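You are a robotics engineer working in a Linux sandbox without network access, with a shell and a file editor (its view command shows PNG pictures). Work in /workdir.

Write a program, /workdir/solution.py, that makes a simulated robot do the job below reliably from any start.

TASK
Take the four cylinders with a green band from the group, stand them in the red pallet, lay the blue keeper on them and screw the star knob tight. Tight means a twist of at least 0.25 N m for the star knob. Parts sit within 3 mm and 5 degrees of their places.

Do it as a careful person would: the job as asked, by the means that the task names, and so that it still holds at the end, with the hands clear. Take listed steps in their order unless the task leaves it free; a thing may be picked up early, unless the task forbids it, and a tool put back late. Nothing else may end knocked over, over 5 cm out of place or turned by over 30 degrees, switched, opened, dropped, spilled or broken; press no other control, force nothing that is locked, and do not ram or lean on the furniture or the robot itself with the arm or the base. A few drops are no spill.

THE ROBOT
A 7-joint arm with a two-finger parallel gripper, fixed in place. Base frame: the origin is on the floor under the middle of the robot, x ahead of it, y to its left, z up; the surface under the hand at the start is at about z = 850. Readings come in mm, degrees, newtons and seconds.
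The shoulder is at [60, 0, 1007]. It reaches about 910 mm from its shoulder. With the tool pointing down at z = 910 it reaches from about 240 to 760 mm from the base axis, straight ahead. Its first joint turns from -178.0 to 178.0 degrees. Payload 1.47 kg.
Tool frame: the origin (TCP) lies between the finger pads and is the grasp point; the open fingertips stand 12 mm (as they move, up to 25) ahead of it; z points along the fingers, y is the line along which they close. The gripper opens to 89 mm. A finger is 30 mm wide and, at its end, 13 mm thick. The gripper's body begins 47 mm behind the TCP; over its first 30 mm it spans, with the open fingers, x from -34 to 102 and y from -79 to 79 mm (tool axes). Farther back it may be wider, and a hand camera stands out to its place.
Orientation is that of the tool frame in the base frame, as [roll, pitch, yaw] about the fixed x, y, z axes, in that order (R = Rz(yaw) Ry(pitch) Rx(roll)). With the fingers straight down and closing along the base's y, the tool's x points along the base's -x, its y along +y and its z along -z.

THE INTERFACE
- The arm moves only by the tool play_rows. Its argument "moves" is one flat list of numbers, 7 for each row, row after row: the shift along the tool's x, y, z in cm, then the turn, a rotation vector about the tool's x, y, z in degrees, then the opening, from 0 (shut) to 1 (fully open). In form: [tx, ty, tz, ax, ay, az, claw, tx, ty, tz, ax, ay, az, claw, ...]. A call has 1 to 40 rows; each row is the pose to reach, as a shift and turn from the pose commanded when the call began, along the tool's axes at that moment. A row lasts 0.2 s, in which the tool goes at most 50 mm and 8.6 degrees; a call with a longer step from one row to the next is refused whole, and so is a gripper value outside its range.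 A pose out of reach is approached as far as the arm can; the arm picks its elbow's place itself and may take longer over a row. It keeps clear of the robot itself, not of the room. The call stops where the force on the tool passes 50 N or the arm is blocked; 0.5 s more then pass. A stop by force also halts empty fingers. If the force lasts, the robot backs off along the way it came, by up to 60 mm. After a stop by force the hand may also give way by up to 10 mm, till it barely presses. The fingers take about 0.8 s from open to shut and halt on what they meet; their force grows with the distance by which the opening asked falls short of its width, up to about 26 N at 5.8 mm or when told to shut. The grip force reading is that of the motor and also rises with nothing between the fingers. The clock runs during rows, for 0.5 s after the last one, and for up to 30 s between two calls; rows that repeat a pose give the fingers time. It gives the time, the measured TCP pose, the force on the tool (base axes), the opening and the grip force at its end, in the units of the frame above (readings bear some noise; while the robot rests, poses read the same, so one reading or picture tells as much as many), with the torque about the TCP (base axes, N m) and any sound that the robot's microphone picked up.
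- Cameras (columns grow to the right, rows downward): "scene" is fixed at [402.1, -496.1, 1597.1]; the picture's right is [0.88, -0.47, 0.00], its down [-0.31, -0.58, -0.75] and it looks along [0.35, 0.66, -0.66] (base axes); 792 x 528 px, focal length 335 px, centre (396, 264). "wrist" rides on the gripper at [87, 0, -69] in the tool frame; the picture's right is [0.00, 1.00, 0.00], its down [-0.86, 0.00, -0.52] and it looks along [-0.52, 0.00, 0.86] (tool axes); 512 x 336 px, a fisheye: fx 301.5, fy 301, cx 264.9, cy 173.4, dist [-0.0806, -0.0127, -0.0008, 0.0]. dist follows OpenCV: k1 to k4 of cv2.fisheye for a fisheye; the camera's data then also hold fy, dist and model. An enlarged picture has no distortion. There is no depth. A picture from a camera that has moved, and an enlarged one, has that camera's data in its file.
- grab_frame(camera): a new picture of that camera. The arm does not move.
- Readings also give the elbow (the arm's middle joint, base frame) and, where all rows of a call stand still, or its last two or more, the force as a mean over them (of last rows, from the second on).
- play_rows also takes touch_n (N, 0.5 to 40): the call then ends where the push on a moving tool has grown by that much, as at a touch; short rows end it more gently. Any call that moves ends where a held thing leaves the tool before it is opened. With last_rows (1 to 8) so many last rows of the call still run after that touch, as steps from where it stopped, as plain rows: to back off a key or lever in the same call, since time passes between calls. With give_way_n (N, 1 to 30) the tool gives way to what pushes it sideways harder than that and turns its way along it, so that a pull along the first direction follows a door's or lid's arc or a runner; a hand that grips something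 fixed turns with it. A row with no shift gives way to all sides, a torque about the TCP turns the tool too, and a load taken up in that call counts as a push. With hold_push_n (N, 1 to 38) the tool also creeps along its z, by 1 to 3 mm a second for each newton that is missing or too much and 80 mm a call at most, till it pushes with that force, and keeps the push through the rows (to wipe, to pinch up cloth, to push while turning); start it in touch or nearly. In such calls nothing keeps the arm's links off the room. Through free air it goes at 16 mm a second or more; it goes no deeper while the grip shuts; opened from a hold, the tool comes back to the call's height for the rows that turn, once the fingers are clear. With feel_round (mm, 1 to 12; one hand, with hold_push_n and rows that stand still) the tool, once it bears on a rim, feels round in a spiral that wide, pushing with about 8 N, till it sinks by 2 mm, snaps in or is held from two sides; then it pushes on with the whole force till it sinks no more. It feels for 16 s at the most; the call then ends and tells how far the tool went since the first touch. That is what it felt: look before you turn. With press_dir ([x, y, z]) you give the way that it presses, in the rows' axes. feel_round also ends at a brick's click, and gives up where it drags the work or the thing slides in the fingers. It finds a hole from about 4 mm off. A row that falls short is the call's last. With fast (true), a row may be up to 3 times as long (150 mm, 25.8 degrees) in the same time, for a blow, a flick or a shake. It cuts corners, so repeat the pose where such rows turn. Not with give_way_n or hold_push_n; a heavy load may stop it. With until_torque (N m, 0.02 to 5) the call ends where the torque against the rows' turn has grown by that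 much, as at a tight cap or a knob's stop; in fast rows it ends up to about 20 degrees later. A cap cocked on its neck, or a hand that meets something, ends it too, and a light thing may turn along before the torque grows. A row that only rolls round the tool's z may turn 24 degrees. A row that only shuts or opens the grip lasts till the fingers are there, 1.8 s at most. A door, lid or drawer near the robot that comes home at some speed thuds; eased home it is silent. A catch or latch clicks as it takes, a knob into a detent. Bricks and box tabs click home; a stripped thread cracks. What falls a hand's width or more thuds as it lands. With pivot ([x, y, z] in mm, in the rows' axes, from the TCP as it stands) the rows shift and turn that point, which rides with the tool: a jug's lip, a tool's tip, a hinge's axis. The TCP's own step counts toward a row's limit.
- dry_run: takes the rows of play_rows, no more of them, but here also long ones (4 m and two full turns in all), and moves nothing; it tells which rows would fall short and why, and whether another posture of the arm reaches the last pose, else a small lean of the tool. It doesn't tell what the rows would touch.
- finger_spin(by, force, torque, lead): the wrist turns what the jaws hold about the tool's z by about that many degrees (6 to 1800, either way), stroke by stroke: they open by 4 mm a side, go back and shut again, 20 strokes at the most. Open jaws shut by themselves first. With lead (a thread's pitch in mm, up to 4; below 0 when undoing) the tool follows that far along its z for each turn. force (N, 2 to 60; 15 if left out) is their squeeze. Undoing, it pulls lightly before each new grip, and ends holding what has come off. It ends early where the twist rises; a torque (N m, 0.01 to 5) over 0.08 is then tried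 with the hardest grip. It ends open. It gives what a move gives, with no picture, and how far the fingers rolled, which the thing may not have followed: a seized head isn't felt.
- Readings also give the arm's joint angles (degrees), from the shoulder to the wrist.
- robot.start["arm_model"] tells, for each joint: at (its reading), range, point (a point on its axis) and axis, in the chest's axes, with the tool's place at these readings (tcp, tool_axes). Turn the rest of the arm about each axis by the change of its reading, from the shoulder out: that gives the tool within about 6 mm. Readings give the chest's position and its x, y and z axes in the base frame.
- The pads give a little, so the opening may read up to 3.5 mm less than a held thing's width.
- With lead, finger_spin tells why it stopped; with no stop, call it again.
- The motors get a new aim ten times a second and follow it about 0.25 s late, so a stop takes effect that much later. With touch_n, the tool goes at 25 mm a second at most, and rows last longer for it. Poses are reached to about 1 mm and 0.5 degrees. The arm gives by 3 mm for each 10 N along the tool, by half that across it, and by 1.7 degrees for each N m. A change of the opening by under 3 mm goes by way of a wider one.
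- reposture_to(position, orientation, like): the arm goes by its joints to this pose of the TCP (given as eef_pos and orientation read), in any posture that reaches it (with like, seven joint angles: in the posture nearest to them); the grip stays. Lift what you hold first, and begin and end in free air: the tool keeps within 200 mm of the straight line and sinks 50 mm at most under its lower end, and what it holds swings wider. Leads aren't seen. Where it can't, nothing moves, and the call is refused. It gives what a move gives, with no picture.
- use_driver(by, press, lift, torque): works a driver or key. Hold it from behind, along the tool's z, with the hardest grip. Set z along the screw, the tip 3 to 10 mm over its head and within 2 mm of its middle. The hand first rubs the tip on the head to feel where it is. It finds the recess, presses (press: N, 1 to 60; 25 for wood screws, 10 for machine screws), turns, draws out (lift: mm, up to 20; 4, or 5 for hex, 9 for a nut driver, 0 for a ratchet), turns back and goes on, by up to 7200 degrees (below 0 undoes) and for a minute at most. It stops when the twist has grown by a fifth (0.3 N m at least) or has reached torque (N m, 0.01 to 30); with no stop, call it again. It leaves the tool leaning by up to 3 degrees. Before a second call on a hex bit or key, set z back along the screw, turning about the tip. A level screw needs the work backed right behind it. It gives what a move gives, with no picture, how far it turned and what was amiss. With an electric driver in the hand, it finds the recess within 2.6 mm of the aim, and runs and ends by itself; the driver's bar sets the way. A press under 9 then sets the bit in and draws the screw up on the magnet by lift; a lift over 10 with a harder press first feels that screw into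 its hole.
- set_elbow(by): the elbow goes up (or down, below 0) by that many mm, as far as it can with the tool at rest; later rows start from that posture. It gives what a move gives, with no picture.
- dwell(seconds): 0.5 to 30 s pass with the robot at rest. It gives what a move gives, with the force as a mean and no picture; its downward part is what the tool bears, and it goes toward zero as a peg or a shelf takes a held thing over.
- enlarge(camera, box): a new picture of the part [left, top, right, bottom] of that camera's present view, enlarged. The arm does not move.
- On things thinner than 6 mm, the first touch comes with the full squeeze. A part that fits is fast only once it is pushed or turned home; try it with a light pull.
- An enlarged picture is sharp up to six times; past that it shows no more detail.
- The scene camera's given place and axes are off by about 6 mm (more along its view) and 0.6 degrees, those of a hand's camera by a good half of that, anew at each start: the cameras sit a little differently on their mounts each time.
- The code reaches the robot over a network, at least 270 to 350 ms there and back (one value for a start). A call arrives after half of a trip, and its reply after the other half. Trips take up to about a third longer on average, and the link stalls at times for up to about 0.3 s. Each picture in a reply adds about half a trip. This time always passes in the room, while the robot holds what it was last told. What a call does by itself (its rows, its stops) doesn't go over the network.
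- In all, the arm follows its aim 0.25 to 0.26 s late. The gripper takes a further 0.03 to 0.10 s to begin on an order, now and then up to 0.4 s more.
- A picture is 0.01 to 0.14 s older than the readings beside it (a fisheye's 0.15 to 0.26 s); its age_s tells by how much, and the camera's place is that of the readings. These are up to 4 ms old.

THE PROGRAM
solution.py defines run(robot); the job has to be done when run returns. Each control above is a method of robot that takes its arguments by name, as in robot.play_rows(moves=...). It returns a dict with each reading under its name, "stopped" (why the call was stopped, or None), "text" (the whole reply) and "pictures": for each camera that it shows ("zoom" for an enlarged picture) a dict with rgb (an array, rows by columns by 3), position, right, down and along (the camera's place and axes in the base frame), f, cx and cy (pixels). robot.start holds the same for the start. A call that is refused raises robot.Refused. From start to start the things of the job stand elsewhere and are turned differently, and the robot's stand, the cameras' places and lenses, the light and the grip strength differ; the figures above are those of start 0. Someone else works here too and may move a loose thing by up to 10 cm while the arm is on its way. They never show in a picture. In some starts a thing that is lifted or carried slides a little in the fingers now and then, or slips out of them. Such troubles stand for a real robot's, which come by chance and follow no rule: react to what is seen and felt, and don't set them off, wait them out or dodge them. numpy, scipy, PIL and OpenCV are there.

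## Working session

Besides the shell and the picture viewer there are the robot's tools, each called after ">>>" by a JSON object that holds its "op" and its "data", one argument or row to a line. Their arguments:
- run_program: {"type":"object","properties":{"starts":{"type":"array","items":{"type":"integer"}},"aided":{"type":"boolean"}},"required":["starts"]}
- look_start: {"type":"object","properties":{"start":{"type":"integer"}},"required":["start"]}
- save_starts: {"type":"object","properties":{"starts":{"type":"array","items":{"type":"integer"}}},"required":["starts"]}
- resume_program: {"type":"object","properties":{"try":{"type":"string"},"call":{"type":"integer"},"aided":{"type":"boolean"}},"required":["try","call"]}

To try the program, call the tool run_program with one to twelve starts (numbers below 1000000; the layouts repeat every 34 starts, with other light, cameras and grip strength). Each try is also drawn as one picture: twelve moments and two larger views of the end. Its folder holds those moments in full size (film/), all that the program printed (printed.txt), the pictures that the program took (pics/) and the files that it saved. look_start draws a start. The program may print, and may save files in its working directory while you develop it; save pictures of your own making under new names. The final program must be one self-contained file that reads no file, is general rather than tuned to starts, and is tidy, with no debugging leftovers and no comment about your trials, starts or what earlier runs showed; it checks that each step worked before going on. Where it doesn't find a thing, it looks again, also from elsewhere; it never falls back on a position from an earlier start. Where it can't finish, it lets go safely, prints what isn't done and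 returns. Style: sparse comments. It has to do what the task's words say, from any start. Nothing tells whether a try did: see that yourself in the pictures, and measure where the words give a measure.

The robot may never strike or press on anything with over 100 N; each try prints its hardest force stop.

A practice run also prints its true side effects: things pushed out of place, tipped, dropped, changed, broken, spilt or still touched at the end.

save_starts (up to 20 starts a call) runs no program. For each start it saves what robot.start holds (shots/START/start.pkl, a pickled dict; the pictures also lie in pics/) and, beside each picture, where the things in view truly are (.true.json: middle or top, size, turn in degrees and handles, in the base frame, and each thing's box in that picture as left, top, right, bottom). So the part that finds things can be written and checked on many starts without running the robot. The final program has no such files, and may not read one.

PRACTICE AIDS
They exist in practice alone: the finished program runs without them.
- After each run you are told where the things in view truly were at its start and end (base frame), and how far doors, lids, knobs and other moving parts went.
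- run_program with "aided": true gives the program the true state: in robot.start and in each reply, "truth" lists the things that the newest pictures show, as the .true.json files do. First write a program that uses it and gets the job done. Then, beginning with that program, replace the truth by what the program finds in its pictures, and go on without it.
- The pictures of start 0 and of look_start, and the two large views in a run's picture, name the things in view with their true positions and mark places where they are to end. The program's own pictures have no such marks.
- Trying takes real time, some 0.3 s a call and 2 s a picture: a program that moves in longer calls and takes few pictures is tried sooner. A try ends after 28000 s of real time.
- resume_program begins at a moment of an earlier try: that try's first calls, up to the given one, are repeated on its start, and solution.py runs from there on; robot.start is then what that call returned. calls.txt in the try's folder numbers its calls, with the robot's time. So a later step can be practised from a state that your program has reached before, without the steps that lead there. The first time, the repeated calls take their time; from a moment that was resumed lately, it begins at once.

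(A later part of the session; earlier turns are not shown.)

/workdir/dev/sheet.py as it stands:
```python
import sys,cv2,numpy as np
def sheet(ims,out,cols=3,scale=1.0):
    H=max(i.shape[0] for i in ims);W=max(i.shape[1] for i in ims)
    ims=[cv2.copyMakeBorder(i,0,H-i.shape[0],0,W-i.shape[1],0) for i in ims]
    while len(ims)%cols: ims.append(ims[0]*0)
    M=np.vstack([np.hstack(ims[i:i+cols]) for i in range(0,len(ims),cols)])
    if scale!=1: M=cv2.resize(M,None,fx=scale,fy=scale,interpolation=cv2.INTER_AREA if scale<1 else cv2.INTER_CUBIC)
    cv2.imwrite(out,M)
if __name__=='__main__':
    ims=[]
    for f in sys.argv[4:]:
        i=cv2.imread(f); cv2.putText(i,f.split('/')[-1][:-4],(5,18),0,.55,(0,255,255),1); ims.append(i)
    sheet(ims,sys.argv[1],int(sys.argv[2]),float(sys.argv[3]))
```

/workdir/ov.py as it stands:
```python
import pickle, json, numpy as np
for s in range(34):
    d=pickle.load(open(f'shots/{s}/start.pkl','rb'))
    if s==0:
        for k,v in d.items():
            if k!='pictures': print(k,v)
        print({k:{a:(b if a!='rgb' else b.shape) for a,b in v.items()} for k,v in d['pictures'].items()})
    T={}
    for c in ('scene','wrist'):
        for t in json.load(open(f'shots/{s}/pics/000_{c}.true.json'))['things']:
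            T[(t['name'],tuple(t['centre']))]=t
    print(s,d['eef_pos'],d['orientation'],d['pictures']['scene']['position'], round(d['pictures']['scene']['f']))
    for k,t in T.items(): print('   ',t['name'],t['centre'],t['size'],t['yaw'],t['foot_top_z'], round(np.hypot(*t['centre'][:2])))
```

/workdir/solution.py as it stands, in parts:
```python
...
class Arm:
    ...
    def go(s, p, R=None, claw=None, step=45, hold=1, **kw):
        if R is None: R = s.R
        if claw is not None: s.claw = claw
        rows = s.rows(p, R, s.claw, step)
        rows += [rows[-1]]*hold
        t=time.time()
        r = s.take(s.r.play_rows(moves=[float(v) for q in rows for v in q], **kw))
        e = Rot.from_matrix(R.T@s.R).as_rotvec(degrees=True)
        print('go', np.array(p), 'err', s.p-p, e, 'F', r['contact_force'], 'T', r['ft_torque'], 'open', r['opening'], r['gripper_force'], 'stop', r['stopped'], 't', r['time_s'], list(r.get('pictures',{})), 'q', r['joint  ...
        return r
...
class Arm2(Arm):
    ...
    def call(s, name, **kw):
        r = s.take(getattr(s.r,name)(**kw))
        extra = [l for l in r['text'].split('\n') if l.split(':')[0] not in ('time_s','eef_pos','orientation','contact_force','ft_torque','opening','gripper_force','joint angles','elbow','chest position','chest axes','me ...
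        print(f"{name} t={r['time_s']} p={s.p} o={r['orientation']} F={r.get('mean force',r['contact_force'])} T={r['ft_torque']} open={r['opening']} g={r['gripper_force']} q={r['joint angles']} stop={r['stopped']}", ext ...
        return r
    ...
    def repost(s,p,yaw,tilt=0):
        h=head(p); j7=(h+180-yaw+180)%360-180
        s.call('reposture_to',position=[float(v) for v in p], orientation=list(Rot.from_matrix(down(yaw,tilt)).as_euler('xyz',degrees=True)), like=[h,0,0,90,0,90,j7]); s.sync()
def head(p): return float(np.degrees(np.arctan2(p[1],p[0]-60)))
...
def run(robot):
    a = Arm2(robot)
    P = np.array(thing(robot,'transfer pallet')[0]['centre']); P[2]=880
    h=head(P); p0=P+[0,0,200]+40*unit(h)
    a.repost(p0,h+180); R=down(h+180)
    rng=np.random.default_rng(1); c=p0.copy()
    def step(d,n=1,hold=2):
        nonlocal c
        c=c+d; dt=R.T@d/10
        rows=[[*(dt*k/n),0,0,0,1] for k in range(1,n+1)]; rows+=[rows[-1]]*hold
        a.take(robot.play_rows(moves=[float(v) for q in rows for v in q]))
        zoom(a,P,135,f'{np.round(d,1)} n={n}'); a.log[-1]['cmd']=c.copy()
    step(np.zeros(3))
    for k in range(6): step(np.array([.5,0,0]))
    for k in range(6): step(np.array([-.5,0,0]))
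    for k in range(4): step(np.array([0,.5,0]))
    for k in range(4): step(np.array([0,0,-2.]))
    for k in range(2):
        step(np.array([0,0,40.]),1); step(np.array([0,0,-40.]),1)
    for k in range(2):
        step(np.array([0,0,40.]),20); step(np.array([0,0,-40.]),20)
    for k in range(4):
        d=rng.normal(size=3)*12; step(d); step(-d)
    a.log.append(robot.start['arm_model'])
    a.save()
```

View /workdir/start0/pics/000_scene.png

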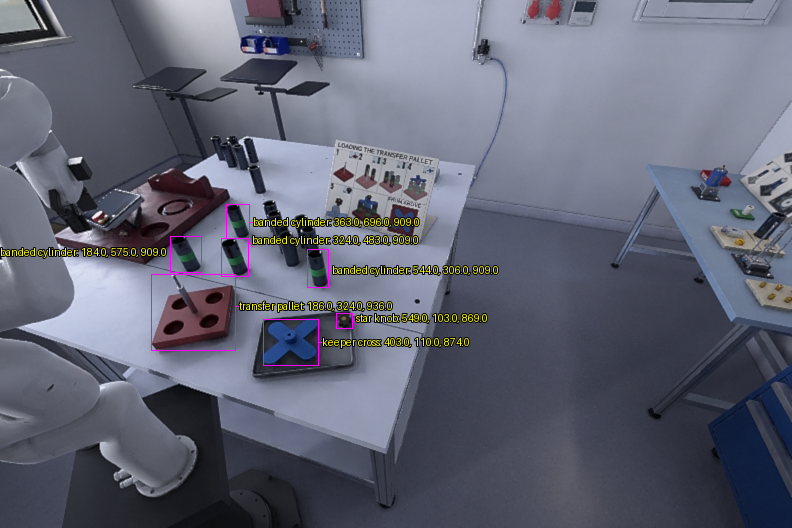

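```bash
cd /workdir && ls runs/007_start0 runs/007_start0/pics runs/006_start0/pics && python ov.py | head -60 && cat runs/007_start0/pics/*wrist.json | head -30
```

```text
runs/006_start0/pics:
000_scene.json
000_scene.png
000_wrist.json
000_wrist.png
003_zoom.json
003_zoom.png
005_zoom.json
005_zoom.png
007_zoom.json
007_zoom.png
008_zoom.json
008_zoom.png
011_zoom.json
011_zoom.png
012_zoom.json
012_zoom.png
014_zoom.json
014_zoom.png
015_zoom.json
015_zoom.png
019_zoom.json
019_zoom.png
021_zoom.json
021_zoom.png
024_zoom.json
024_zoom.png
029_zoom.json
029_zoom.png
030_wrist.json
030_wrist.png
032_zoom.json
032_zoom.png
033_wrist.json
033_wrist.png
036_zoom.json
036_zoom.png
037_wrist.json
037_wrist.png
040_zoom.json
040_zoom.png
041_wrist.json
041_wrist.png
046_zoom.json
046_zoom.png

runs/007_start0:
calls.txt
film
film.png
pics
printed.txt
solution.py

runs/007_start0/pics:
000_scene.json
000_scene.png
000_wrist.json
000_wrist.png
003_zoom.json
003_zoom.png
007_wrist.json
007_wrist.png
009_wrist.json
009_wrist.png
015_wrist.json
015_wrist.png
016_zoom.json
016_zoom.png
027_zoom.json
027_zoom.png
031_wrist.json
031_wrist.png
033_wrist.json
033_wrist.png
038_wrist.json
038_wrist.png
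039_zoom.json
039_zoom.png
051_zoom.json
051_zoom.png
055_wrist.json
055_wrist.png
057_wrist.json
057_wrist.png
062_wrist.json
062_wrist.png
063_zoom.json
063_zoom.png
074_zoom.json
074_zoom.png
078_wrist.json
078_wrist.png
080_wrist.json
080_wrist.png
085_wrist.json
085_wrist.png
086_zoom.json
086_zoom.png
101_wrist.json
101_wrist.png
103_wrist.json
103_wrist.png
105_wrist.json
105_wrist.png
108_wrist.json
108_wrist.png
109_zoom.json
109_zoom.png
stopped None
text time_s: 0.0
eef_pos: [80.6, 382.5, 1198.6]
orientation: [180.0, 0.0, -180.0]
contact_force: [-0.6, 0.4, 1.0]
ft_torque: [0.02, -0.01, 0.0]
opening: 88.8
gripper_force: 0.0
joint angles: [86.5, -12.8, 0.3, 91.9, 0.1, 100.9, -93.2]
elbow: [61.9, -14.3, 1302.8]
chest position: [-0.0, 0.5, 1006.2]
chest axes: [[1.0, 0.0004, 0.0], [-0.0004, 1.0, 0.0], [0.0, 0.0, 1.0]]
time_s 0.0
eef_pos [80.6, 382.5, 1198.6]
orientation [180.0, 0.0, -180.0]
contact_force [-0.6, 0.4, 1.0]
ft_torque [0.02, -0.01, 0.0]
opening 88.8
gripper_force 0.0
joint angles [86.5, -12.8, 0.3, 91.9, 0.1, 100.9, -93.2]
elbow [61.9, -14.3, 1302.8]
chest position [-0.0, 0.5, 1006.2]
chest axes [[1.0, 0.0004, 0.0], [-0.0004, 1.0, 0.0], [0.0, 0.0, 1.0]]
{'scene': {'position': array([ 402.1, -496.1, 1597.1]), 'right': array([ 0.8846, -0.4664,  0.    ]), 'down': array([-0.3078, -0.5838, -0.7513]), 'along': array([ 0.3504,  0.6646, -0.6599]), 'f': 335.4, 'cx': 396.0, 'cy': 264.0, 'age_s': 0.022, 'rgb': (528, 792, 3)}, 'wrist': {'position': array([  -5.4,  381.5, 1268.4]), 'right': array([-0.    ,  1.    ,  0.0012]), 'down': array([ 8.551e-01, -6.000e-04,  5.185e-01]), 'along': array([ 0.5185,  0.0011, -0.8551]), 'f': 301.5, 'cx': 264.9, 'cy': 173.4, 'fy': 301.0, 'dist': array([-0.0806, -0.0127, -0.0008,  0.    ]), 'model': 'fisheye', 'age_s': 0.231, 'rgb':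 (336, 512, 3)}}
0 [80.6, 382.5, 1198.6] [180.0, 0.0, -180.0] [ 402.1 -496.1 1597.1] 335
    transfer pallet [186.0, 324.0, 936.0] [180.0, 180.0, 172.0] 77.0 [850.0, 1022.0] 374
    banded cylinder [324.0, 483.0, 909.0] [47.0, 47.0, 118.0] 151.0 [850.0, 968.0] 582
    banded cylinder [544.0, 306.0, 909.0] [47.0, 47.0, 118.0] 142.0 [850.0, 968.0] 624
    banded cylinder [363.0, 696.0, 909.0] [47.0, 47.0, 118.0] 90.0 [850.0, 968.0] 785
    banded cylinder [184.0, 575.0, 909.0] [47.0, 47.0, 118.0] -93.0 [850.0, 968.0] 604
    keeper cross [403.0, 110.0, 874.0] [132.0, 132.0, 40.0] -20.0 [854.0, 894.0] 418
    star knob [549.0, 103.0, 869.0] [44.0, 39.0, 30.0] -30.0 [854.0, 884.0] 559
1 [137.8, 423.8, 1173.3] [180.0, 0.1, 180.0] [ 398.3  647.5 1596. ] 354
    transfer pallet [193.0, 303.0, 936.0] [180.0, 180.0, 172.0] 124.0 [850.0, 1022.0] 359
    banded cylinder [199.0, 616.0, 909.0] [47.0, 47.0, 118.0] 163.0 [850.0, 968.0] 647
    banded cylinder [308.0, 452.0, 909.0] [47.0, 47.0, 118.0] 119.0 [850.0, 968.0] 547
    banded cylinder [549.0, 353.0, 909.0] [47.0, 47.0, 118.0] -140.0 [850.0, 968.0] 653
    banded cylinder [387.0, 568.0, 909.0] [47.0, 47.0, 118.0] 128.0 [850.0, 968.0] 687
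    keeper cross [468.0, 29.0, 873.0] [132.0, 132.0, 40.0] 78.0 [850.0, 896.0] 469
    star knob [587.0, 293.0, 865.0] [44.0, 39.0, 30.0] -169.0 [850.0, 880.0] 656
    black cylinder [490.0, 443.0, 909.0] [47.0, 47.0, 118.0] 66.0 [850.0, 968.0] 661
    black cylinder [488.0, 517.0, 909.0] [47.0, 47.0, 118.0] 29.0 [850.0, 968.0] 711
2 [396.8, 268.5, 1158.9] [179.9, 0.0, 179.9] [  50.8  647.5 1434.8] 265
    transfer pallet [133.0, 344.0, 936.0] [180.0, 180.0, 172.0] 76.0 [850.0, 1022.0] 369
    banded cylinder [337.0, 660.0, 909.0] [47.0, 47.0, 118.0] 108.0 [850.0, 968.0] 741
    banded cylinder [401.0, 495.0, 909.0] [47.0, 47.0, 118.0] -24.0 [850.0, 968.0] 637
    banded cylinder [332.0, 283.0, 909.0] [47.0, 47.0, 118.0] 34.0 [850.0, 968.0] 436
    banded cylinder [408.0, 361.0, 909.0] [47.0, 47.0, 118.0] 69.0 [850.0, 968.0] 545
    keeper cross [551.0, -24.0, 872.0] [132.0, 132.0, 40.0] -145.0 [849.0, 895.0] 552
    star knob [354.0, 168.0, 865.0] [44.0, 39.0, 30.0] 48.0 [850.0, 880.0] 392
    black cylinder [525.0, 408.0, 909.0] [47.0, 47.0, 118.0] 66.0 [850.0, 968.0] 665
    black cylinder [599.0, 407.0, 909.0] [47.0, 47.0, 118.0] 103.0 [850.0, 968.0] 724
    black cylinder [523.0, 481.0, 909.0] [47.0, 47.0, 118.0] 29.0 [850.0, 968.0] 711
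    keeper tray [550.0, 120.0, 857.0] [250.0, 180.0, 14.0] -62.0 [850.0, 864.0] 563
    black cylinder [596.0, 482.0, 909.0] [47.0, 47.0, 118.0] 140.0 [850.0, 968.0] 767
    black cylinder [520.0, 554.0, 909.0] [47.0, 47.0, 118.0] -8.0 [850.0, 968.0] 760
3 [289.3, 135.2, 1179.5] [-180.0, 0.0, 180.0] [ 220.3  498.8 1595.3] 287
    transfer pallet [150.0, 611.0, 936.0] [180.0, 180.0, 172.0] -114.0 [850.0, 1022.0] 629
    banded cylinder [342.0, 392.0, 909.0] [47.0, 47.0, 118.0] -100.0 [850.0, 968.0] 520
    banded cylinder [283.0, 714.0, 909.0] [47.0, 47.0, 118.0] 158.0 [850.0, 968.0] 768
{"position": [-5.4, 381.5, 1268.4], "right": [-0.0, 1.0, 0.0012], "down": [0.8551, -0.0006, 0.5185], "along": [0.5185, 0.0011, -0.8551], "f": 301.5, "cx": 264.9, "cy": 173.4, "fy": 301.0, "dist": [-0.0806, -0.0127, -0.0008, 0.0], "model": "fisheye", "age_s": 0.231}{"position": [381.7, 738.8, 1051.2], "right": [0.9175, -0.3977, -0.0005], "down": [-0.3953, -0.9122, 0.1088], "along": [-0.0437, -0.0995, -0.9941], "f": 301.5, "cx": 264.9, "cy": 173.4, "fy": 301.0, "dist": [-0.0806, -0.0127, -0.0008, 0.0], "model": "fisheye", "age_s": 0.232}{"position": [380.5, 740.8, 1109.3], "right": [0.9178, -0.397, -0.0012], "down": [-0.3945, -0.9124, 0.1091], "along": [-0.0444, -0.0996, -0.994], "f": 301.5, "cx": 264.9, "cy": 173.4, "fy": 301.0, "dist": [-0.0806, -0.0127, -0.0008, 0.0], "model": "fisheye", "age_s": 0.23}{"position": [174.0, 311.4, 1100.2], "right": [0.53, -0.8479, -0.0039], "down": [-0.8425, -0.5272, 0.1103], "along": [-0.0956, -0.0552, -0.9939], "f": 301.5, "cx": 264.9, "cy": 173.4, "fy": 301.0, "dist": [-0.0806, -0.0127, -0.0008, 0.0], "model": "fisheye", "age_s": 0.248}{"position": [200.1, 657.7, 1024.0], "right": [0.9783, -0.2068, 0.0012], "down": [-0.1776, -0.8371, 0.5175], "along": [-0.1059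, -0.5066, -0.8556], "f": 301.5, "cx": 264.9, "cy": 173.4, "fy": 301.0, "dist": [-0.0806, -0.0127, -0.0008, 0.0], "model": "fisheye", "age_s": 0.227}{"position": [200.1, 657.8, 1081.0], "right": [0.9785, -0.2064, 0.0012], "down": [-0.1775, -0.8381, 0.5159], "along": [-0.1056, -0.505, -0.8566], "f": 301.5, "cx": 264.9, "cy": 173.4, "fy": 301.0, "dist": [-0.0806, -0.0127, -0.0008, 0.0], "model": "fisheye", "age_s": 0.242}{"position": [314.3, 402.4, 1069.0], "right": [0.5293, -0.8484, -0.0005], "down": [-0.7258, -0.4531, 0.5176], "along": [-0.4394, -0.2735, -0.8557], "f": 301.5, "cx": 264.9, "cy": 173.4, "fy": 301.0, "dist": [-0.0806, -0.0127, -0.0008, 0.0], "model": "fisheye", "age_s": 0.23}{"position": [616.7, 350.8, 1023.1], "right": [0.5333, -0.8459, 0.0006], "down": [-0.7255, -0.4571, 0.5143], "along": [-0.4349, -0.2747, -0.8575], "f": 301.5, "cx": 264.9, "cy": 173.4, "fy": 301.0, "dist": [-0.0806, -0.0127, -0.0008, 0.0], "model": "fisheye", "age_s": 0.231}{"position": [613.9, 353.5, 1081.2], "right": [0.5321, -0.8468, 0.0001], "down": [-0.726, -0.4562, 0.5146], "along": [-0.4356, -0.2738, -0.8575], "f": 301.5, "cx": 264.9, "cy": 173.4, "fy": 301.0, "dist": [-0.0806, -0.0127, -0.0008, 0.0], "model": "fisheye", "age_s": 0.249}{"position": [104.6, 448.9, 1068.5], "right": [0.847, 0.5316, -0.0034], "down": [0.4569, -0.7249, 0.5155], "along": [0.2715, -0.4382, -0.8568], "f": 301.5, "cx": 264.9, "cy": 173.4, "fy": 301.0, "dist": [-0.0806, -0.0127, -0.0008, 0.0], "model": "fisheye", "age_s": 0.243}{"position": [366.5, 559.5, 1021.7], "right": [0.8778, -0.4791, -0.0016], "down": [-0.4088, -0.7508, 0.5188], "along": [-0.2498, -0.4548, -0.8549], "f": 301.5, "cx": 264.9, "cy": 173.4, "fy": 301.0, "dist": [-0.0806, -0.0127, -0.0008, 0.0], "model": "fisheye", "age_s": 0.247}{"position":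 [366.9, 557.4, 1077.6], "right": [0.879, -0.4768, -0.0002], "down": [-0.4079, -0.7521, 0.5177], "along": [-0.247, -0.4549, -0.8556], "f": 301.5, "cx": 264.9, "cy": 173.4, "fy": 301.0, "dist": [-0.0806, -0.0127, -0.0008, 0.0], "model": "fisheye", "age_s": 0.222}{"position": [308.7, 271.4, 1069.9], "right": [-0.0027, -1.0, 0.0007], "down": [-0.8565, 0.0026, 0.5162], "along": [-0.5162, 0.0008, -0.8565], "f": 301.5, "cx": 264.9, "cy": 173.4, "fy": 301.0, "dist": [-0.0806, -0.0127, -0.0008, 0.0], "model": "fisheye", "age_s": 0.229}{"position": [483.2, 135.8, 969.2], "right": [0.3041, -0.9527, 0.0007], "down": [-0.8178, -0.2607, 0.513], "along": [-0.4886, -0.1565, -0.8584], "f": 301.5, "cx": 264.9, "cy": 173.4, "fy": 301.0, "dist": [-0.0806, -0.0127, -0.0008, 0.0], "model": "fisheye", "age_s": 0.225}{"position": [481.3, 137.8, 1168.0], "right": [0.3039, -0.9527, -0.0004], "down": [-0.8174, -0.2609, 0.5137], "along": [-0.4895, -0.1557, -0.858], "f": 301.5, "cx": 264.9, "cy": 173.4, "fy": 301.0, "dist": [-0.0806, -0.0127, -0.0008, 0.0], "model": "fisheye", "age_s": 0.227}{"position": [263.5, 358.8, 1182.0], "right": [0.4177, -0.9086, 0.006], "down": [-0.7793, -0.3549, 0.5166], "along": [-0.4672, -0.2204, -0.8562], "f": 301.5, "cx": 264.9, "cy": 173.4, "fy": 301.0, "dist": [-0.0806, -0.0127, -0.0008, 0.0], "model": "fisheye", "age_s": 0.243}{"position": [266.2, 360.0, 1143.5], "right": [0.419, -0.908, 0.0064], "down": [-0.7782, -0.3555, 0.5176], "along": [-0.4677, -0.2219, -0.8556], "f": 301.5, "cx": 264.9, "cy": 173.4, "fy": 301.0, "dist": [-0.0806, -0.0127, -0.0008, 0.0], "model": "fisheye", "age_s": 0.219}Traceback (most recent call last):
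  File "/workdir/ov.py", line 13, in <module>
    for k,t in T.items(): print('   ',t['name'],t['centre'],t['size'],t['yaw'],t['foot_top_z'], round(np.hypot(*t['centre'][:2])))
                          ~~~~~^^^^^^^^^^^^^^^^^^^^^^^^^^^^^^^^^^^^^^^^^^^^^^^^^^^^^^^^^^^^^^^^^^^^^^^^^^^^^^^^^^^^^^^^^^^^^^^^^^^
BrokenPipeError: [Errno 32] Broken pipe
```

```bash
cd /workdir && P=runs/007_start0/pics; python dev/sheet.py pics/a.png 3 1 $P/007_wrist.png $P/009_wrist.png $P/015_wrist.png $P/031_wrist.png $P/033_wrist.png $P/038_wrist.png $P/101_wrist.png $P/103_wrist.png $P/108_wrist.png; python dev/sheet.py pics/b.png 3 1 $P/003_zoom.png $P/016_zoom.png $P/027_zoom.png $P/039_zoom.png $P/063_zoom.png $P/086_zoom.png
```

```text
(no output)
```

View /workdir/pics/a.png

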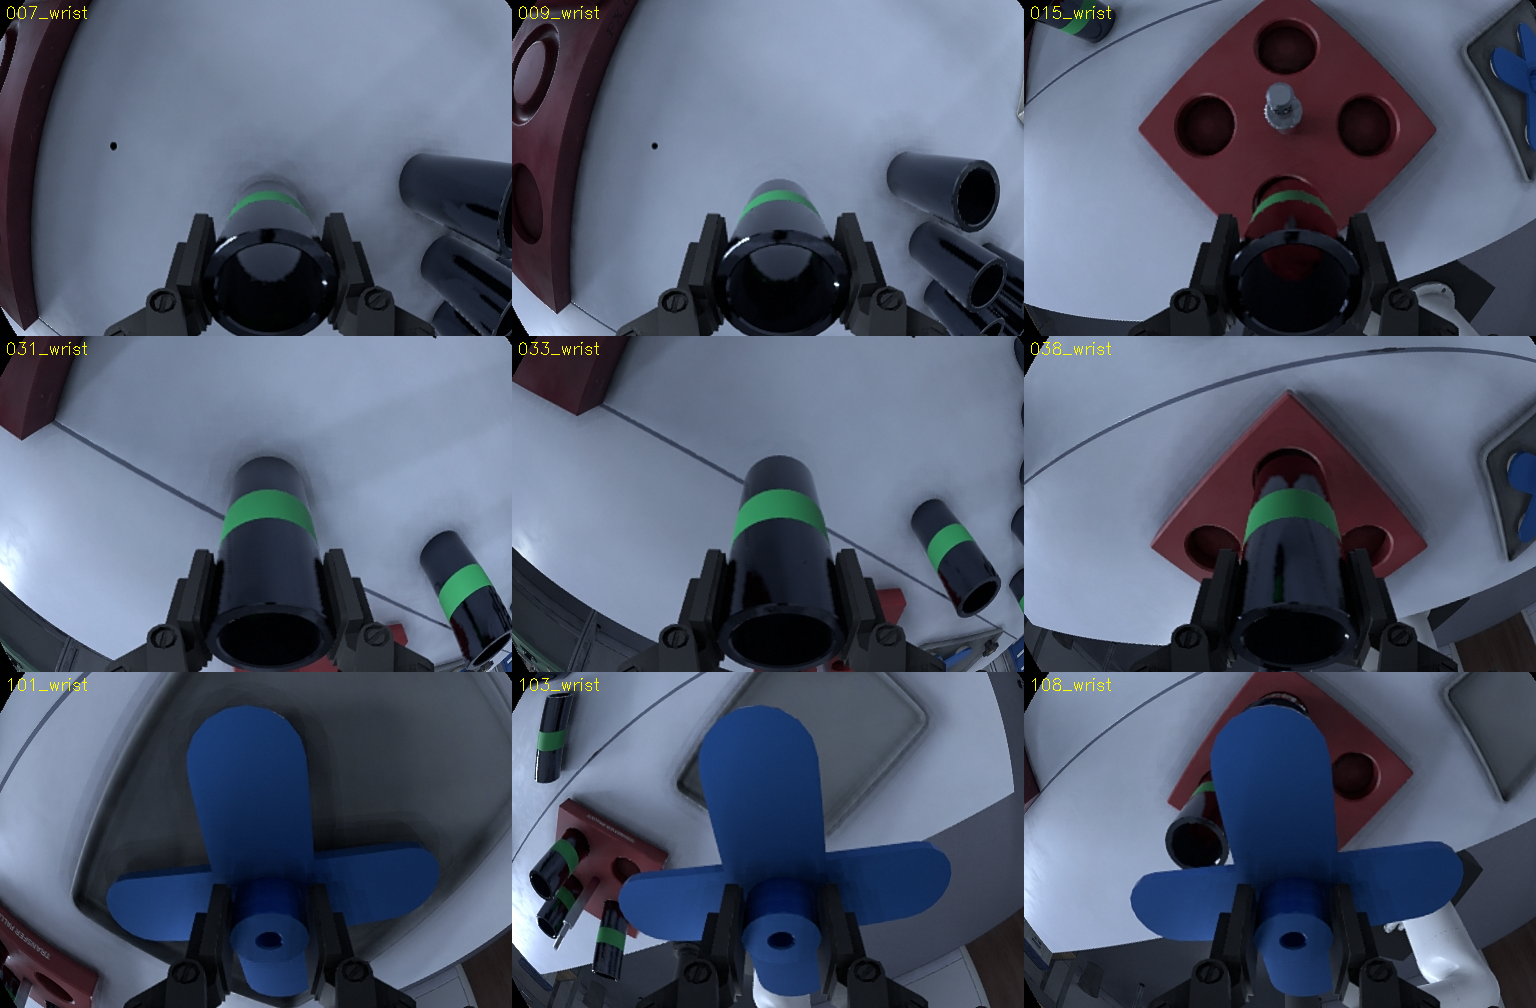

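View /workdir/pics/b.png

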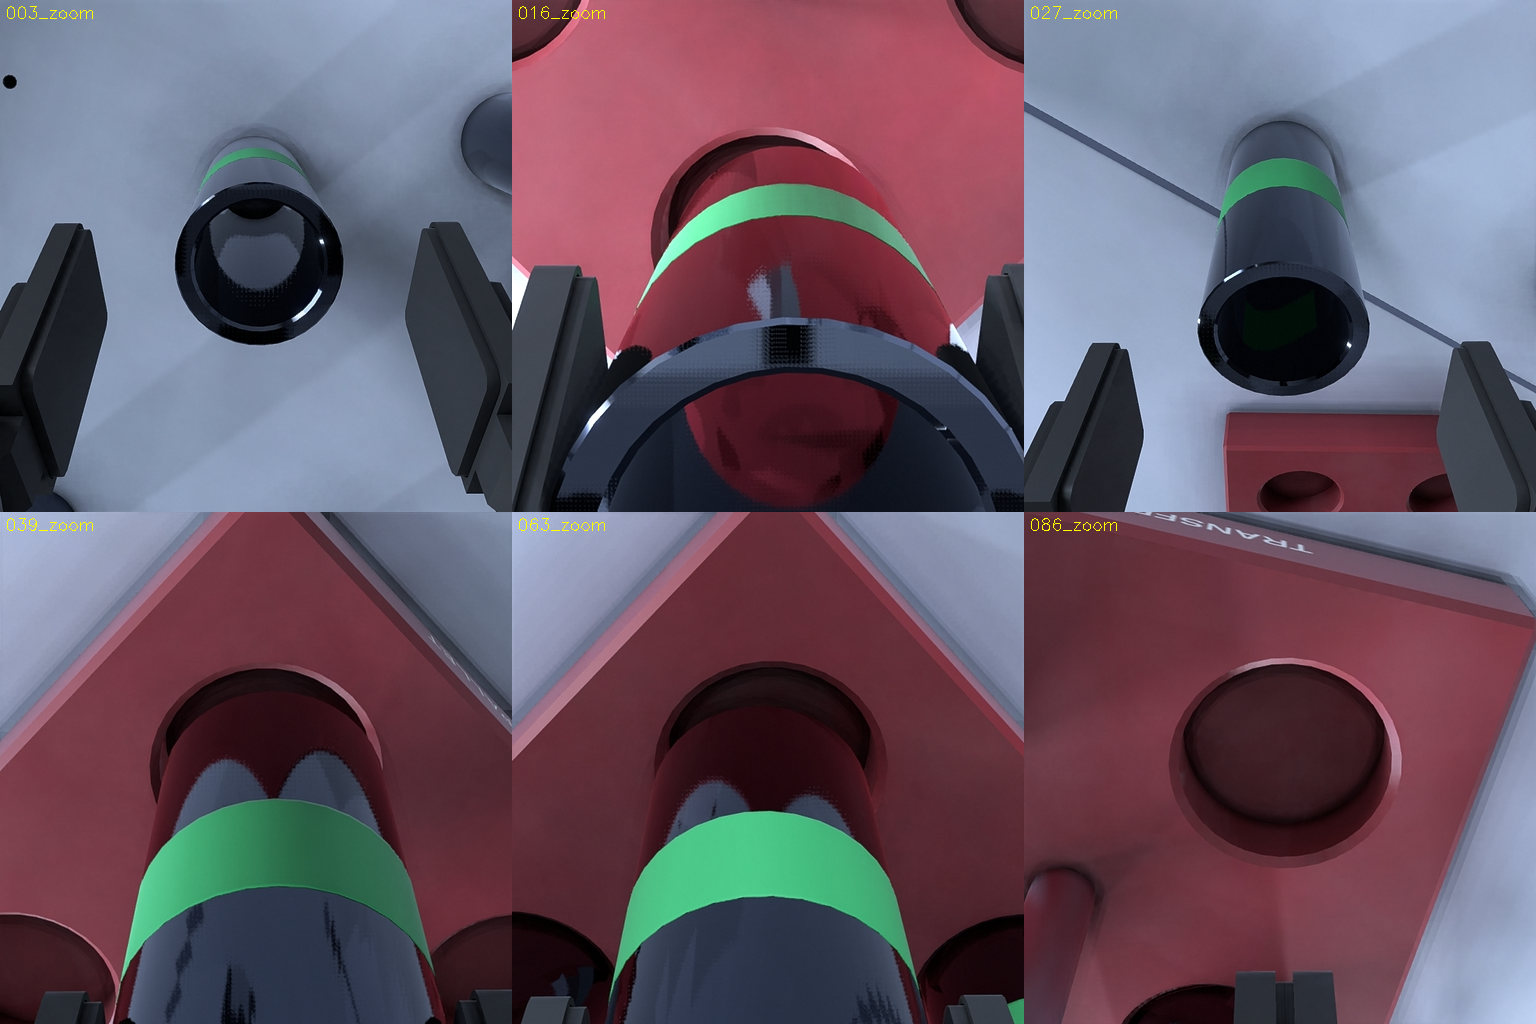

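```bash
cd /workdir && cat > dev/arm0.py <<'EOF'
import pickle, time
import numpy as np, cv2
from scipy.spatial.transform import Rotation as Rot
np.set_printoptions(precision=2, suppress=True, linewidth=170)
def down(yaw, tilt=0.0):
    return (Rot.from_euler('z', yaw, degrees=True) * Rot.from_euler('y', 180 - tilt, degrees=True)).as_matrix()
def head(p): return float(np.degrees(np.arctan2(p[1],p[0]-60)))
def unit(a): return np.array([np.cos(np.radians(a)),np.sin(np.radians(a)),0])
def wrap(a,m=360): return (a+m/2)%m-m/2
at=lambda p,z: np.array([p[0],p[1],z],float)
def thing(r, name): return [t for t in r['truth'] if t['name']==name]
def proj(pic, P):
    d = np.atleast_2d(P) - pic['position']
    x, y, z = d@pic['right'], d@pic['down'], d@pic['along']
    if 'dist' in pic:
        r = np.hypot(x, y); t = np.arctan2(r, z); k = pic['dist']
        td = t*(1+k[0]*t**2+k[1]*t**4+k[2]*t**6+k[3]*t**8); s = td/np.maximum(r,1e-9)
        return np.c_[pic['cx']+pic['f']*x*s, pic['cy']+pic['fy']*y*s]
    return np.c_[pic['cx']+pic['f']*x/z, pic['cy']+pic['f']*y/z]
STD=('time_s','eef_pos','orientation','contact_force','ft_torque','opening','gripper_force','joint angles','elbow','chest position','chest axes','mean force',"joints allow a turn about the tool's z of")
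class Arm:
    def __init__(s, robot):
        s.r=robot; s.am=robot.start.get('arm_model'); s.off=np.zeros(3); s.var=1e4; s.q=None; s.eef=None; s.log=[]
        if s.am is None: print('no arm model')
        s.take(robot.start); s.sync(); s.claw=min(1,robot.start['opening']/88.8)
        if robot.start['gripper_force']>5: s.claw=0
        s.n=0
    def fk(s,q):
        am=s.am;T=np.array(am['tcp'],float)
        for i in range(6,-1,-1):
            ax=np.array(am['axis'][i]);T=am['point'][i]+Rot.from_rotvec(ax/np.linalg.norm(ax)*(q[i]-am['at'][i]),degrees=True).apply(T-am['point'][i])
        return T
    def take(s,r):
        s.last=r;q=np.array(r['joint angles']);e=np.array(r['eef_pos'],float);f=s.fk(q) if s.am else e
        if s.q is not None: s.var+=(.03*np.linalg.norm(q-s.q))**2
        if s.eef is None or (e!=s.eef).any():
            k=s.var/(s.var+.45);s.off+=k*(e-f-s.off);s.var*=1-k
        s.q,s.eef,s.f=q,e,f;s.p=f+s.off;s.R=Rot.from_euler('xyz',r['orientation'],degrees=True).as_matrix()
        return r
    def sync(s): s.cp=s.p.copy(); s.cR=s.R.copy()
    def call(s,name,quiet=False,**kw):
        r=s.take(getattr(s.r,name)(**kw));s.n+=1
        extra=[l for l in r['text'].split('\n') if l.split(':')[0] not in STD]
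        if not quiet: print(f"#{s.n} {name[:4]} t={r['time_s']:.0f} p={s.p} F={r.get('mean force',r['contact_force'])} T={r['ft_torque']} open={r['opening']} g={r['gripper_force']:.0f}",*extra)
        return r
    def go(s,p,R=None,claw=None,step=40,hold=2,ease=True,sync=True,**kw):
        if R is None: R=s.cR
        p=np.array(p,float)
        if claw is not None: s.claw=claw
        d=s.cR.T@(p-s.cp);w=Rot.from_matrix(s.cR.T@R).as_rotvec(degrees=True)
        L=max(np.linalg.norm(d),np.linalg.norm(w)*step/8,1e-6);st=[];v=min(1.5,step) if ease else step
        while sum(st)<L: st.append(v);v=min(step,v*1.7)
        t=np.cumsum(st[::-1])/sum(st)
        assert len(t)<=40
        rows=[[*(d*k/10),*(w*k),s.claw] for k in t]
        rows+=[rows[-1]]*min(hold,40-len(rows))
        r=s.call('play_rows',moves=[float(v) for q in rows for v in q],**kw)
        if sync or r['stopped']: s.sync()
        else: s.cp,s.cR=p,R
        return r
    def exact(s,p,R=None,**kw):
        if R is None: R=s.cR
        s.go(p,R,**kw)
        for i in range(3):
            if np.linalg.norm(s.p-p)<.6: break
            s.go(p,R)
    def repost(s,p,yaw,tilt=0):
        h=head(p); j7=(h+180-yaw+180)%360-180
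        s.call('reposture_to',position=[float(v) for v in p], orientation=list(Rot.from_matrix(down(yaw,tilt)).as_euler('xyz',degrees=True)), like=[h,0,0,90,0,90,j7]); s.sync()
    def shot(s, cam='wrist', box=None, tag=''):
        r = s.r.grab_frame(camera=cam) if box is None else s.r.enlarge(camera=cam, box=[float(b) for b in box])
        s.n+=1;pic = r['pictures'][cam if box is None else 'zoom']
        s.log.append(dict(pic=dict(pic), p=s.p.copy(), R=s.R.copy(), cam=cam, tag=tag, truth=r.get('truth'), opening=s.last['opening'], q=s.last['joint angles'],n=s.n))
        pickle.dump(s.log, open('log.pkl','wb'))
        return r
    def zoom(a,P,half,tag=''):
        R=a.R;w=dict(f=301.5,fy=301,cx=264.9,cy=173.4,dist=[-0.0806,-0.0127,-0.0008,0],position=a.p+R@[87,0,-69],right=R@[0,1,0],down=R@[-.856,0,-.517],along=R@[-.517,0,.856])
        u,v=proj(w,P)[0];h=half*301/np.linalg.norm(np.array(P)-w['position'])
        return a.shot('wrist',[max(0,u-h),max(0,v-h),min(512,u+h),min(336,v+h)],tag)
    def szoom(a,P,half,tag=''):
        if not hasattr(a,'sc'): a.sc=a.shot('scene')['pictures']['scene']
        sc=a.sc;u,v=proj(sc,P)[0];h=half*sc['f']/((np.array(P)-sc['position'])@sc['along'])
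        return a.shot('scene',[u-1.5*h,v-h,u+1.5*h,v+h],tag)
EOF
cat > dev/e6.py <<'EOF'
def run(robot):
    a=Arm(robot)
    A=np.array([400,200,1100.]);B=np.array([250,420,1050.]);C=np.array([400,200,1000.])
    a.repost(A,200);R=down(200)
    a.go(A+[0,0,10],R,step=2);a.go(A,R,step=2);base={}
    for name,kw in (('slow',dict(step=8)),('fast',dict(ease=False)),('ease',dict()),('ease20',dict(step=20)),('fast',dict(ease=False)),('ease',dict()),('slow',dict(step=8))):
        for i,P in enumerate((B,A,C,A)):
            a.go(P,R,sync=False,quiet=True,**kw);base.setdefault(i,a.f.copy())
            print(name,i,a.f-base[i],a.p-P,a.last['orientation'],a.off)
    for i in range(4):
        for P in (B,A):
            a.go(P,R,quiet=True);e=a.p-P;a.go(P,R,quiet=True);e2=a.p-P;a.go(P,R,quiet=True);print('sync',e,e2,a.p-P)
EOF
cat dev/arm0.py dev/e6.py > solution.py
```

```text
(no output)
```

>>> {"op": "run_program", "data": {
  "starts": [0],
  "aided": true
}}

```text
start 0: the program ran to its end; ended at 171 s after 55 calls; force stops 0; side effects: none; picture: runs/009_start0/film.png
truly, at the start (base frame, mm): transfer pallet middle [186.0, 324.0, 936.0], turned 77.0 degrees; banded cylinder middle [324.0, 483.0, 909.0], turned 151.0 degrees; banded cylinder middle [544.0, 306.0, 909.0], turned 142.0 degrees; banded cylinder middle [363.0, 696.0, 909.0], turned 90.0 degrees; banded cylinder middle [184.0, 575.0, 909.0], turned -93.0 degrees; keeper cross middle [403.0, 110.0, 874.0], turned -20.0 degrees; star knob middle [549.0, 103.0, 869.0], turned -30.0 degrees
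truly, at the end (base frame, mm): transfer pallet middle [186.0, 324.0, 936.0], turned 77.0 degrees; banded cylinder middle [324.0, 483.0, 909.0], turned 151.0 degrees; banded cylinder middle [544.0, 306.0, 909.0], turned 142.0 degrees; banded cylinder middle [363.0, 696.0, 909.0], turned 90.0 degrees; banded cylinder middle [184.0, 575.0, 909.0], turned -93.0 degrees; keeper cross middle [403.0, 110.0, 874.0], turned -20.0 degrees; star knob middle [549.0, 103.0, 869.0], turned -30.0 degrees; keeper tray middle [436.0, 98.0, 857.0], turned -20.0 degrees; black cylinder middle [490.0, 443.0, 909.0], turned 66.0 degrees; black cylinder middle [564.0, 443.0, 909.0], turned 103.0 degrees; black cylinder middle [488.0, 517.0, 909.0], turned 29.0 degrees; black cylinder middle [560.0, 517.0, 909.0], turned 140.0 degrees; black cylinder middle [484.0, 590.0, 909.0], turned -8.0 degrees
9.6] [  -0.46   -0.33 1007.36]
fast 3 [-0.95 -0.3  -0.69] [-0.06  0.07 -1.25] [-179.9, -0.3, 19.6] [  -0.02   -0.29 1006.79]
ease 0 [-0.61  0.75  0.32] [ 0.7   2.48 -0.32] [-179.9, -0.2, 19.6] [  -0.5     0.75 1006.87]
ease 1 [-0.4   0.68 -0.15] [ 0.54  0.44 -0.87] [-179.9, -0.3, 19.6] [   0.29   -0.44 1006.7 ]
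ease 2 [ 0.61 -0.22 -0.51] [ 1.6   0.06 -0.34] [-179.9, -0.3, 19.6] [   0.1     0.21 1006.97]
ease 3 [ 0.46 -0.83  0.06] [ 1.11 -0.36  0.  ] [-179.9, -0.2, 19.6] [  -0.26   -0.19 1007.3 ]
ease20 0 [-0.77  0.33 -0.34] [ 1.96  0.69 -0.67] [-179.9, -0.3, 19.6] [   0.92   -0.63 1007.17]
ease20 1 [0.52 1.82 1.27] [1.35 0.9  0.01] [-179.9, -0.2, 19.6] [   0.18   -1.12 1006.15]
ease20 2 [ 0.9   0.38 -0.  ] [ 1.4  -0.36 -0.68] [-179.9, -0.2, 19.6] [  -0.39   -0.82 1006.12]
ease20 3 [ 0.1  -1.06 -0.07] [ 0.86 -1.14 -0.67] [-179.9, -0.3, 19.6] [  -0.14   -0.74 1006.75]
fast 0 [ 0.49 -0.83 -0.92] [ 3.1   1.22 -2.27] [-179.9, -0.3, 19.6] [   0.8     1.06 1006.15]
fast 1 [1.2  2.79 5.07] [2.36 3.18 5.13] [-179.8, -0.3, 19.6] [   0.51    0.19 1007.48]
fast 2 [-0.96  2.07  1.  ] [-0.12  2.58  1.09] [-179.9, -0.2, 19.6] [  -0.05    0.44 1006.9 ]
fast 3 [0.3  0.16 1.34] [0.87 1.67 1.27] [-179.9, -0.3, 19.6] [  -0.33    0.84 1007.28]
ease 0 [ 0.44 -0.88 -0.12] [ 1.57  0.25 -0.64] [-179.9, -0.3, 19.6] [  -0.68    0.14 1006.99]
ease 1 [-0.    0.66  1.21] [1.08 0.42 1.54] [-179.9, -0.3, 19.6] [   0.43   -0.43 1007.76]
ease 2 [ 0.41  0.16 -0.71] [ 2.17 -0.33 -0.77] [-179.9, -0.2, 19.6] [   0.86   -0.56 1006.74]
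ease 3 [-1.12 -0.85 -0.41] [-0.01  0.16 -1.57] [-179.9, -0.3, 19.6] [   0.21    0.35 1006.19]
slow 0 [ 0.32 -0.11 -0.84] [ 2.56  1.04 -1.2 ] [-179.9, -0.2, 19.6] [   0.42    0.16 1007.15]
slow 1 [ 1.08 -0.1   0.77] [2.28 0.38 0.25] [-179.9, -0.2, 19.6] [   0.55    0.28 1006.9 ]
slow 2 [-0.6   1.88  0.09] [ 0.61  1.1  -0.65] [-179.9, -0.2, 19.6] [   0.33   -0.85 1006.05]
slow 3 [ 0.12 -0.19 -0.03] [ 1.57 -0.08 -0.93] [-179.9, -0.3, 19.6] [   0.55   -0.56 1006.45]
sync [1.52 0.3  1.46] [-0.23  0.3  -0.49] [ 0.45 -0.04 -1.3 ]
sync [-1.14 -0.82 -2.46] [-1.05  1.32  0.05] [ 0.9  -2.3   1.71]
sync [-2.25 -0.62  0.17] [-0.13  0.35 -0.92] [ 0.63  0.04 -0.22]
sync [0.14 0.95 0.21] [-0.39  0.46 -0.57] [ 0.03 -0.57  0.02]
sync [-0.43 -0.16 -0.15] [ 0.25 -1.5   1.37] [-0.07  0.43 -0.23]
sync [ 0.37  0.31 -0.01] [-0.22  0.08 -0.57] [ 0.06 -0.1   0.37]
sync [0.01 0.37 0.26] [ 0.7   0.17 -0.82] [-0.37 -0.47  0.11]
sync [ 0.81  1.95 -2.14] [-0.19 -0.49  0.33] [ 0.16 -1.08  0.33]
```

```bash
cd /workdir && head -c 1200 runs/009_start0/printed.txt; sed -i 's/(.03\*np.linalg.norm(q-s.q))/(.006*np.linalg.norm(q-s.q))/' dev/arm0.py && python - <<'EOF'
import re
s=open('/workdir/dev/arm0.py').read()
s=s.replace("""        if sync or r['stopped']: s.sync()
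        else: s.cp,s.cR=p,R
""","""        if r['stopped'] or 'hold_push_n' in kw: s.sync()
        else:
            k=.3 if sync else 0
            s.cp=p+k*(s.p-p);s.cR=R@Rot.from_rotvec(k*Rot.from_matrix(R.T@s.R).as_rotvec()).as_matrix()
""").replace("<.6: break","<.9: break")
open('/workdir/dev/arm0.py','w').write(s)
EOF
cat > dev/e7.py <<'EOF'
def still(a,n=3,**kw):
    r=a.call('play_rows',moves=[0,0,0,0,0,0,a.claw]*n,**kw);a.sync();return r
def run(robot):
    a = Arm(robot);T=robot.start
    kt=thing(T,'keeper cross')[0]; K = np.array(kt['centre'])
    nt=thing(T,'star knob')[0]; N = np.array(nt['centre'])
    pt=thing(T,'transfer pallet')[0]; P = np.array(pt['centre'])
    print(pt,kt,nt)
    Cs = [np.array(t['centre']) for t in thing(T,'banded cylinder')]
    Cs.sort(key=lambda c:-np.hypot(c[0]-60,c[1]))
    dirs=[pt['yaw']+45+90*k for k in range(4)]
    for C,off in zip(Cs,([0,0,0],[3.5,0,0],[0,3.5,0],[2,0,0])):
        far=np.hypot(C[0]-60,C[1])>680
        tilt=-25 if far else 0
        yaw=head(C)+180
        a.repost(at(C-unit(head(C))*(40 if far else 0),1130),yaw,tilt)
        a.go(at(C,1010),down(yaw,tilt),claw=.8)
        r=a.zoom(at(C,930),70,'pre');C=min([np.array(t['centre']) for t in thing(r,'banded cylinder')],key=lambda c:np.linalg.norm(c-C))
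        a.go(at(C,1010));a.exact(at(C,940),step=20)
        a.go(a.cp,claw=0,hold=4); a.zoom(at(C,915),50,'grip')
        a.go(at(C,1010),step=30,hold=4); a.zoom(at(C,985),50,'lift')
        a.go(at(C-unit(head(C))*(40 if far else 0),1130))
        d=min(dirs,key=lambda d:abs(wrap(d-head(P)-(180 if far else 0)))); dirs.remove(d)
        S=P+63.64*unit(d); yaw=d if far else d+180
        j=wrap(yaw-head(S)-180); yaw+=np.clip(j,-145,145)-j
        S=S+unit(yaw)*off[0]+unit(yaw+90)*off[1]
        a.go(at(S,1130),down(yaw,tilt))
        if a.last['opening']<30: print('LOST');return
        a.exact(at(S,974),hold=4); a.zoom(at(S,920),60,'over')
        a.go(at(S,945),step=1.5,touch_n=4)
        a.call('dwell',seconds=.5)
        if a.p[2]>957:
            still(a,hold_push_n=10,feel_round=5,press_dir=list(a.R.T@[0,0,-1]))
            a.call('dwell',seconds=.5)
        a.zoom(at(S,915),60,'in')
        a.go(a.cp,claw=.75,hold=3)
        a.go(at(S,1130),claw=.75)
        print([t['centre'] for t in thing(a.shot(),'banded cylinder')])
    yaw=head(K)+180
    a.repost(at(K,1100),yaw)
    kt=thing(a.shot(),'keeper cross')[0]; K = np.array(kt['centre'])
    yaw+=wrap(kt['yaw']+45-yaw,90)
    a.go(at(K,960),down(yaw),claw=.65); a.exact(at(K,kt['foot_top_z'][1]+5),step=20)
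    a.go(a.cp,claw=0,hold=4); a.shot(tag='grip')
    a.go(at(K,1100),hold=4); a.shot(tag='lift')
    yaw+=wrap(pt['yaw']-kt['yaw'],90)
    yaw+=90*round(wrap(head(P)+180-yaw)/90)
    a.go(at(P,1100),down(yaw)); a.shot(tag='over')
    a.exact(at(P,1065),hold=3); a.shot(tag='over'); a.szoom(at(P,1020),90)
    a.go(at(P,1008),step=1.5,touch_n=4); a.call('dwell',seconds=.5);a.szoom(at(P,1000),90)
EOF
cat dev/arm0.py dev/e7.py > solution.py
```

```text
#1 repo t=3 p=[ 399.5   200.47 1100.66] F=[0.5, 1.3, 0.4] T=[-0.01, -0.02, 0.01] open=88.8 g=0
#2 play t=5 p=[ 400.21  199.69 1110.36] F=[0.1, 0.29, 0.06] T=[-0.01, -0.02, 0.0] open=88.8 g=0
#3 play t=8 p=[ 399.82  199.27 1099.  ] F=[-0.11, 0.45, -0.16] T=[0.0, 0.01, 0.01] open=88.8 g=0
slow 0 [0. 0. 0.] [ 1.08  1.4  -0.08] [-179.9, -0.2, 19.6] [  -0.73    0.4  1007.43]
slow 1 [0. 0. 0.] [1.23 0.43 0.25] [-179.9, -0.3, 19.6] [   0.58    0.24 1007.67]
slow 2 [0. 0. 0.] [0.97 0.04 0.63] [-179.9, -0.2, 19.6] [   0.08   -0.03 1007.43]
slow 3 [0. 0. 0.] [ 0.99  0.36 -0.22] [-179.9, -0.3, 19.6] [   0.09   -0.3  1007.13]
fast 0 [-0.83 -2.45  0.71] [ 0.27 -1.71  0.31] [-179.9, -0.2, 19.6] [  -0.71   -0.25 1007.1 ]
fast 1 [0.19 0.37 0.76] [ 0.52 -0.61  1.24] [-179.9, -0.3, 19.6] [  -0.32   -1.18 1007.9 ]
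fast 2 [ 0.05 -0.28 -0.58] [ 0.48 -0.55 -0.02] [-179.9, -0.2, 19.6] [  -0.46   -0.33 1007.36]
fast 3 [-0.95 -0.3  -0.69] [-0.06  0.07 -1.25] [-179.9, -0.3, 19.6] [  -0.02   -0.29 1006.79]
ease 0 [-0.61  0.75  0.32] [ 0.7   2.48 -0.32] [-179.9, -0.2, 19.6] [  -0.5     0.75 1006.87]
ease 1 [-0.4   0.68 -0.15] [ 0.54  0.44 -0.87] [-179.9, -0.3, 19.6] [   0.29   -0.44 1006.7 ]
ease 2 [ 0.61 -0.
```

>>> {"op": "run_program", "data": {
  "starts": [1],
  "aided": true
}}

```text
start 1: the program crashed; ended at 0 s after 1 calls; force stops 0; side effects: none; picture: runs/010_start1/film.png
truly, at the start (base frame, mm): transfer pallet middle [193.0, 303.0, 936.0], turned 124.0 degrees; banded cylinder middle [199.0, 616.0, 909.0], turned 163.0 degrees; banded cylinder middle [308.0, 452.0, 909.0], turned 119.0 degrees; banded cylinder middle [549.0, 353.0, 909.0], turned -140.0 degrees; banded cylinder middle [387.0, 568.0, 909.0], turned 128.0 degrees; keeper cross middle [468.0, 29.0, 873.0], turned 78.0 degrees; star knob middle [587.0, 293.0, 865.0], turned -169.0 degrees; black cylinder middle [490.0, 443.0, 909.0], turned 66.0 degrees; black cylinder middle [488.0, 517.0, 909.0], turned 29.0 degrees
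truly, at the end (base frame, mm): transfer pallet middle [193.0, 303.0, 936.0], turned 124.0 degrees; banded cylinder middle [199.0, 616.0, 909.0], turned 163.0 degrees; banded cylinder middle [308.0, 452.0, 909.0], turned 119.0 degrees; banded cylinder middle [549.0, 353.0, 909.0], turned -140.0 degrees; banded cylinder middle [387.0, 568.0, 909.0], turned 128.0 degrees; keeper cross middle [468.0, 29.0, 873.0], turned 78.0 degrees; star knob middle [587.0, 293.0, 865.0], turned -169.0 degrees; black cylinder middle [490.0, 443.0, 909.0], turned 66.0 degrees; black cylinder middle [488.0, 517.0, 909.0], turned 29.0 degrees
{'name': 'transfer pallet', 'centre': [193.0, 303.0, 936.0], 'size': [180.0, 180.0, 172.0], 'yaw': 124.0, 'tilt': 0, 'foot_top_z': [850.0, 1022.0]} {'name': 'keeper cross', 'centre': [468.0, 29.0, 873.0], 'size': [132.0, 132.0, 40.0], 'yaw': 78.0, 'tilt': 3, 'foot_top_z': [850.0, 896.0]} {'name': 'star knob', 'centre': [587.0, 293.0, 865.0], 'size': [44.0, 39.0, 30.0], 'yaw': -169.0, 'tilt': 0, 'foot_top_z': [850.0, 880.0]}
Traceback (most recent call last):
  File "solution.py", line 101, in run
    a.repost(at(C-unit(head(C))*(40 if far else 0),1130),yaw,tilt)
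    ~~~~~~~~^^^^^^^^^^^^^^^^^^^^^^^^^^^^^^^^^^^^^^^^^^^^^^^^^^^^^^
  File "solution.py", line 71, in repost
    s.call('reposture_to',position=[float(v) for v in p], orientation=list(Rot.from_matrix(down(yaw,tilt)).as_euler('xyz',degrees=True)), like=[h,0,0,90,0,90,j7]); s.sync()
    ~~~~~~^^^^^^^^^^^^^^^^^^^^^^^^^^^^^^^^^^^^^^^^^^^^^^^^^^^^^^^^^^^^^^^^^^^^^^^^^^^^^^^^^^^^^^^^^^^^^^^^^^^^^^^^^^^^^^^^^^^^^^^^^^^^^^^^^^^^^^^^^^^^^^^^^^^^^^^^
  File "solution.py", line 42, in call
    r=s.take(getattr(s.r,name)(**kw));s.n+=1
             ~~~~~~~~~~~~~~~~~^^^^^^
Refused: it found no way there; nothing moved
```

```bash
cd /workdir && cat >> dev/arm0.py <<'EOF'
def slack(p,R):
    z=R[:,2];d=p-246.8*z-[60,0,1006.5];al=d@z
    return 648.8-np.hypot(al,np.linalg.norm(d-al*z)-76)
def inreach(p,R,m=15):
    p=np.array(p,float)
    while slack(p,R)<m: p=p-5*unit(head(p))
    return p
EOF
sed -i 's/at(C-unit(head(C))\*(40 if far else 0),1130)/inreach(at(C,1130),down(yaw,tilt))/; s/far=np.hypot(C\[0\]-60,C\[1\])>680/far=slack(at(C,1010),down(0))<10/' dev/e7.py && cat dev/arm0.py dev/e7.py > solution.py
```

```text
(no output)
```

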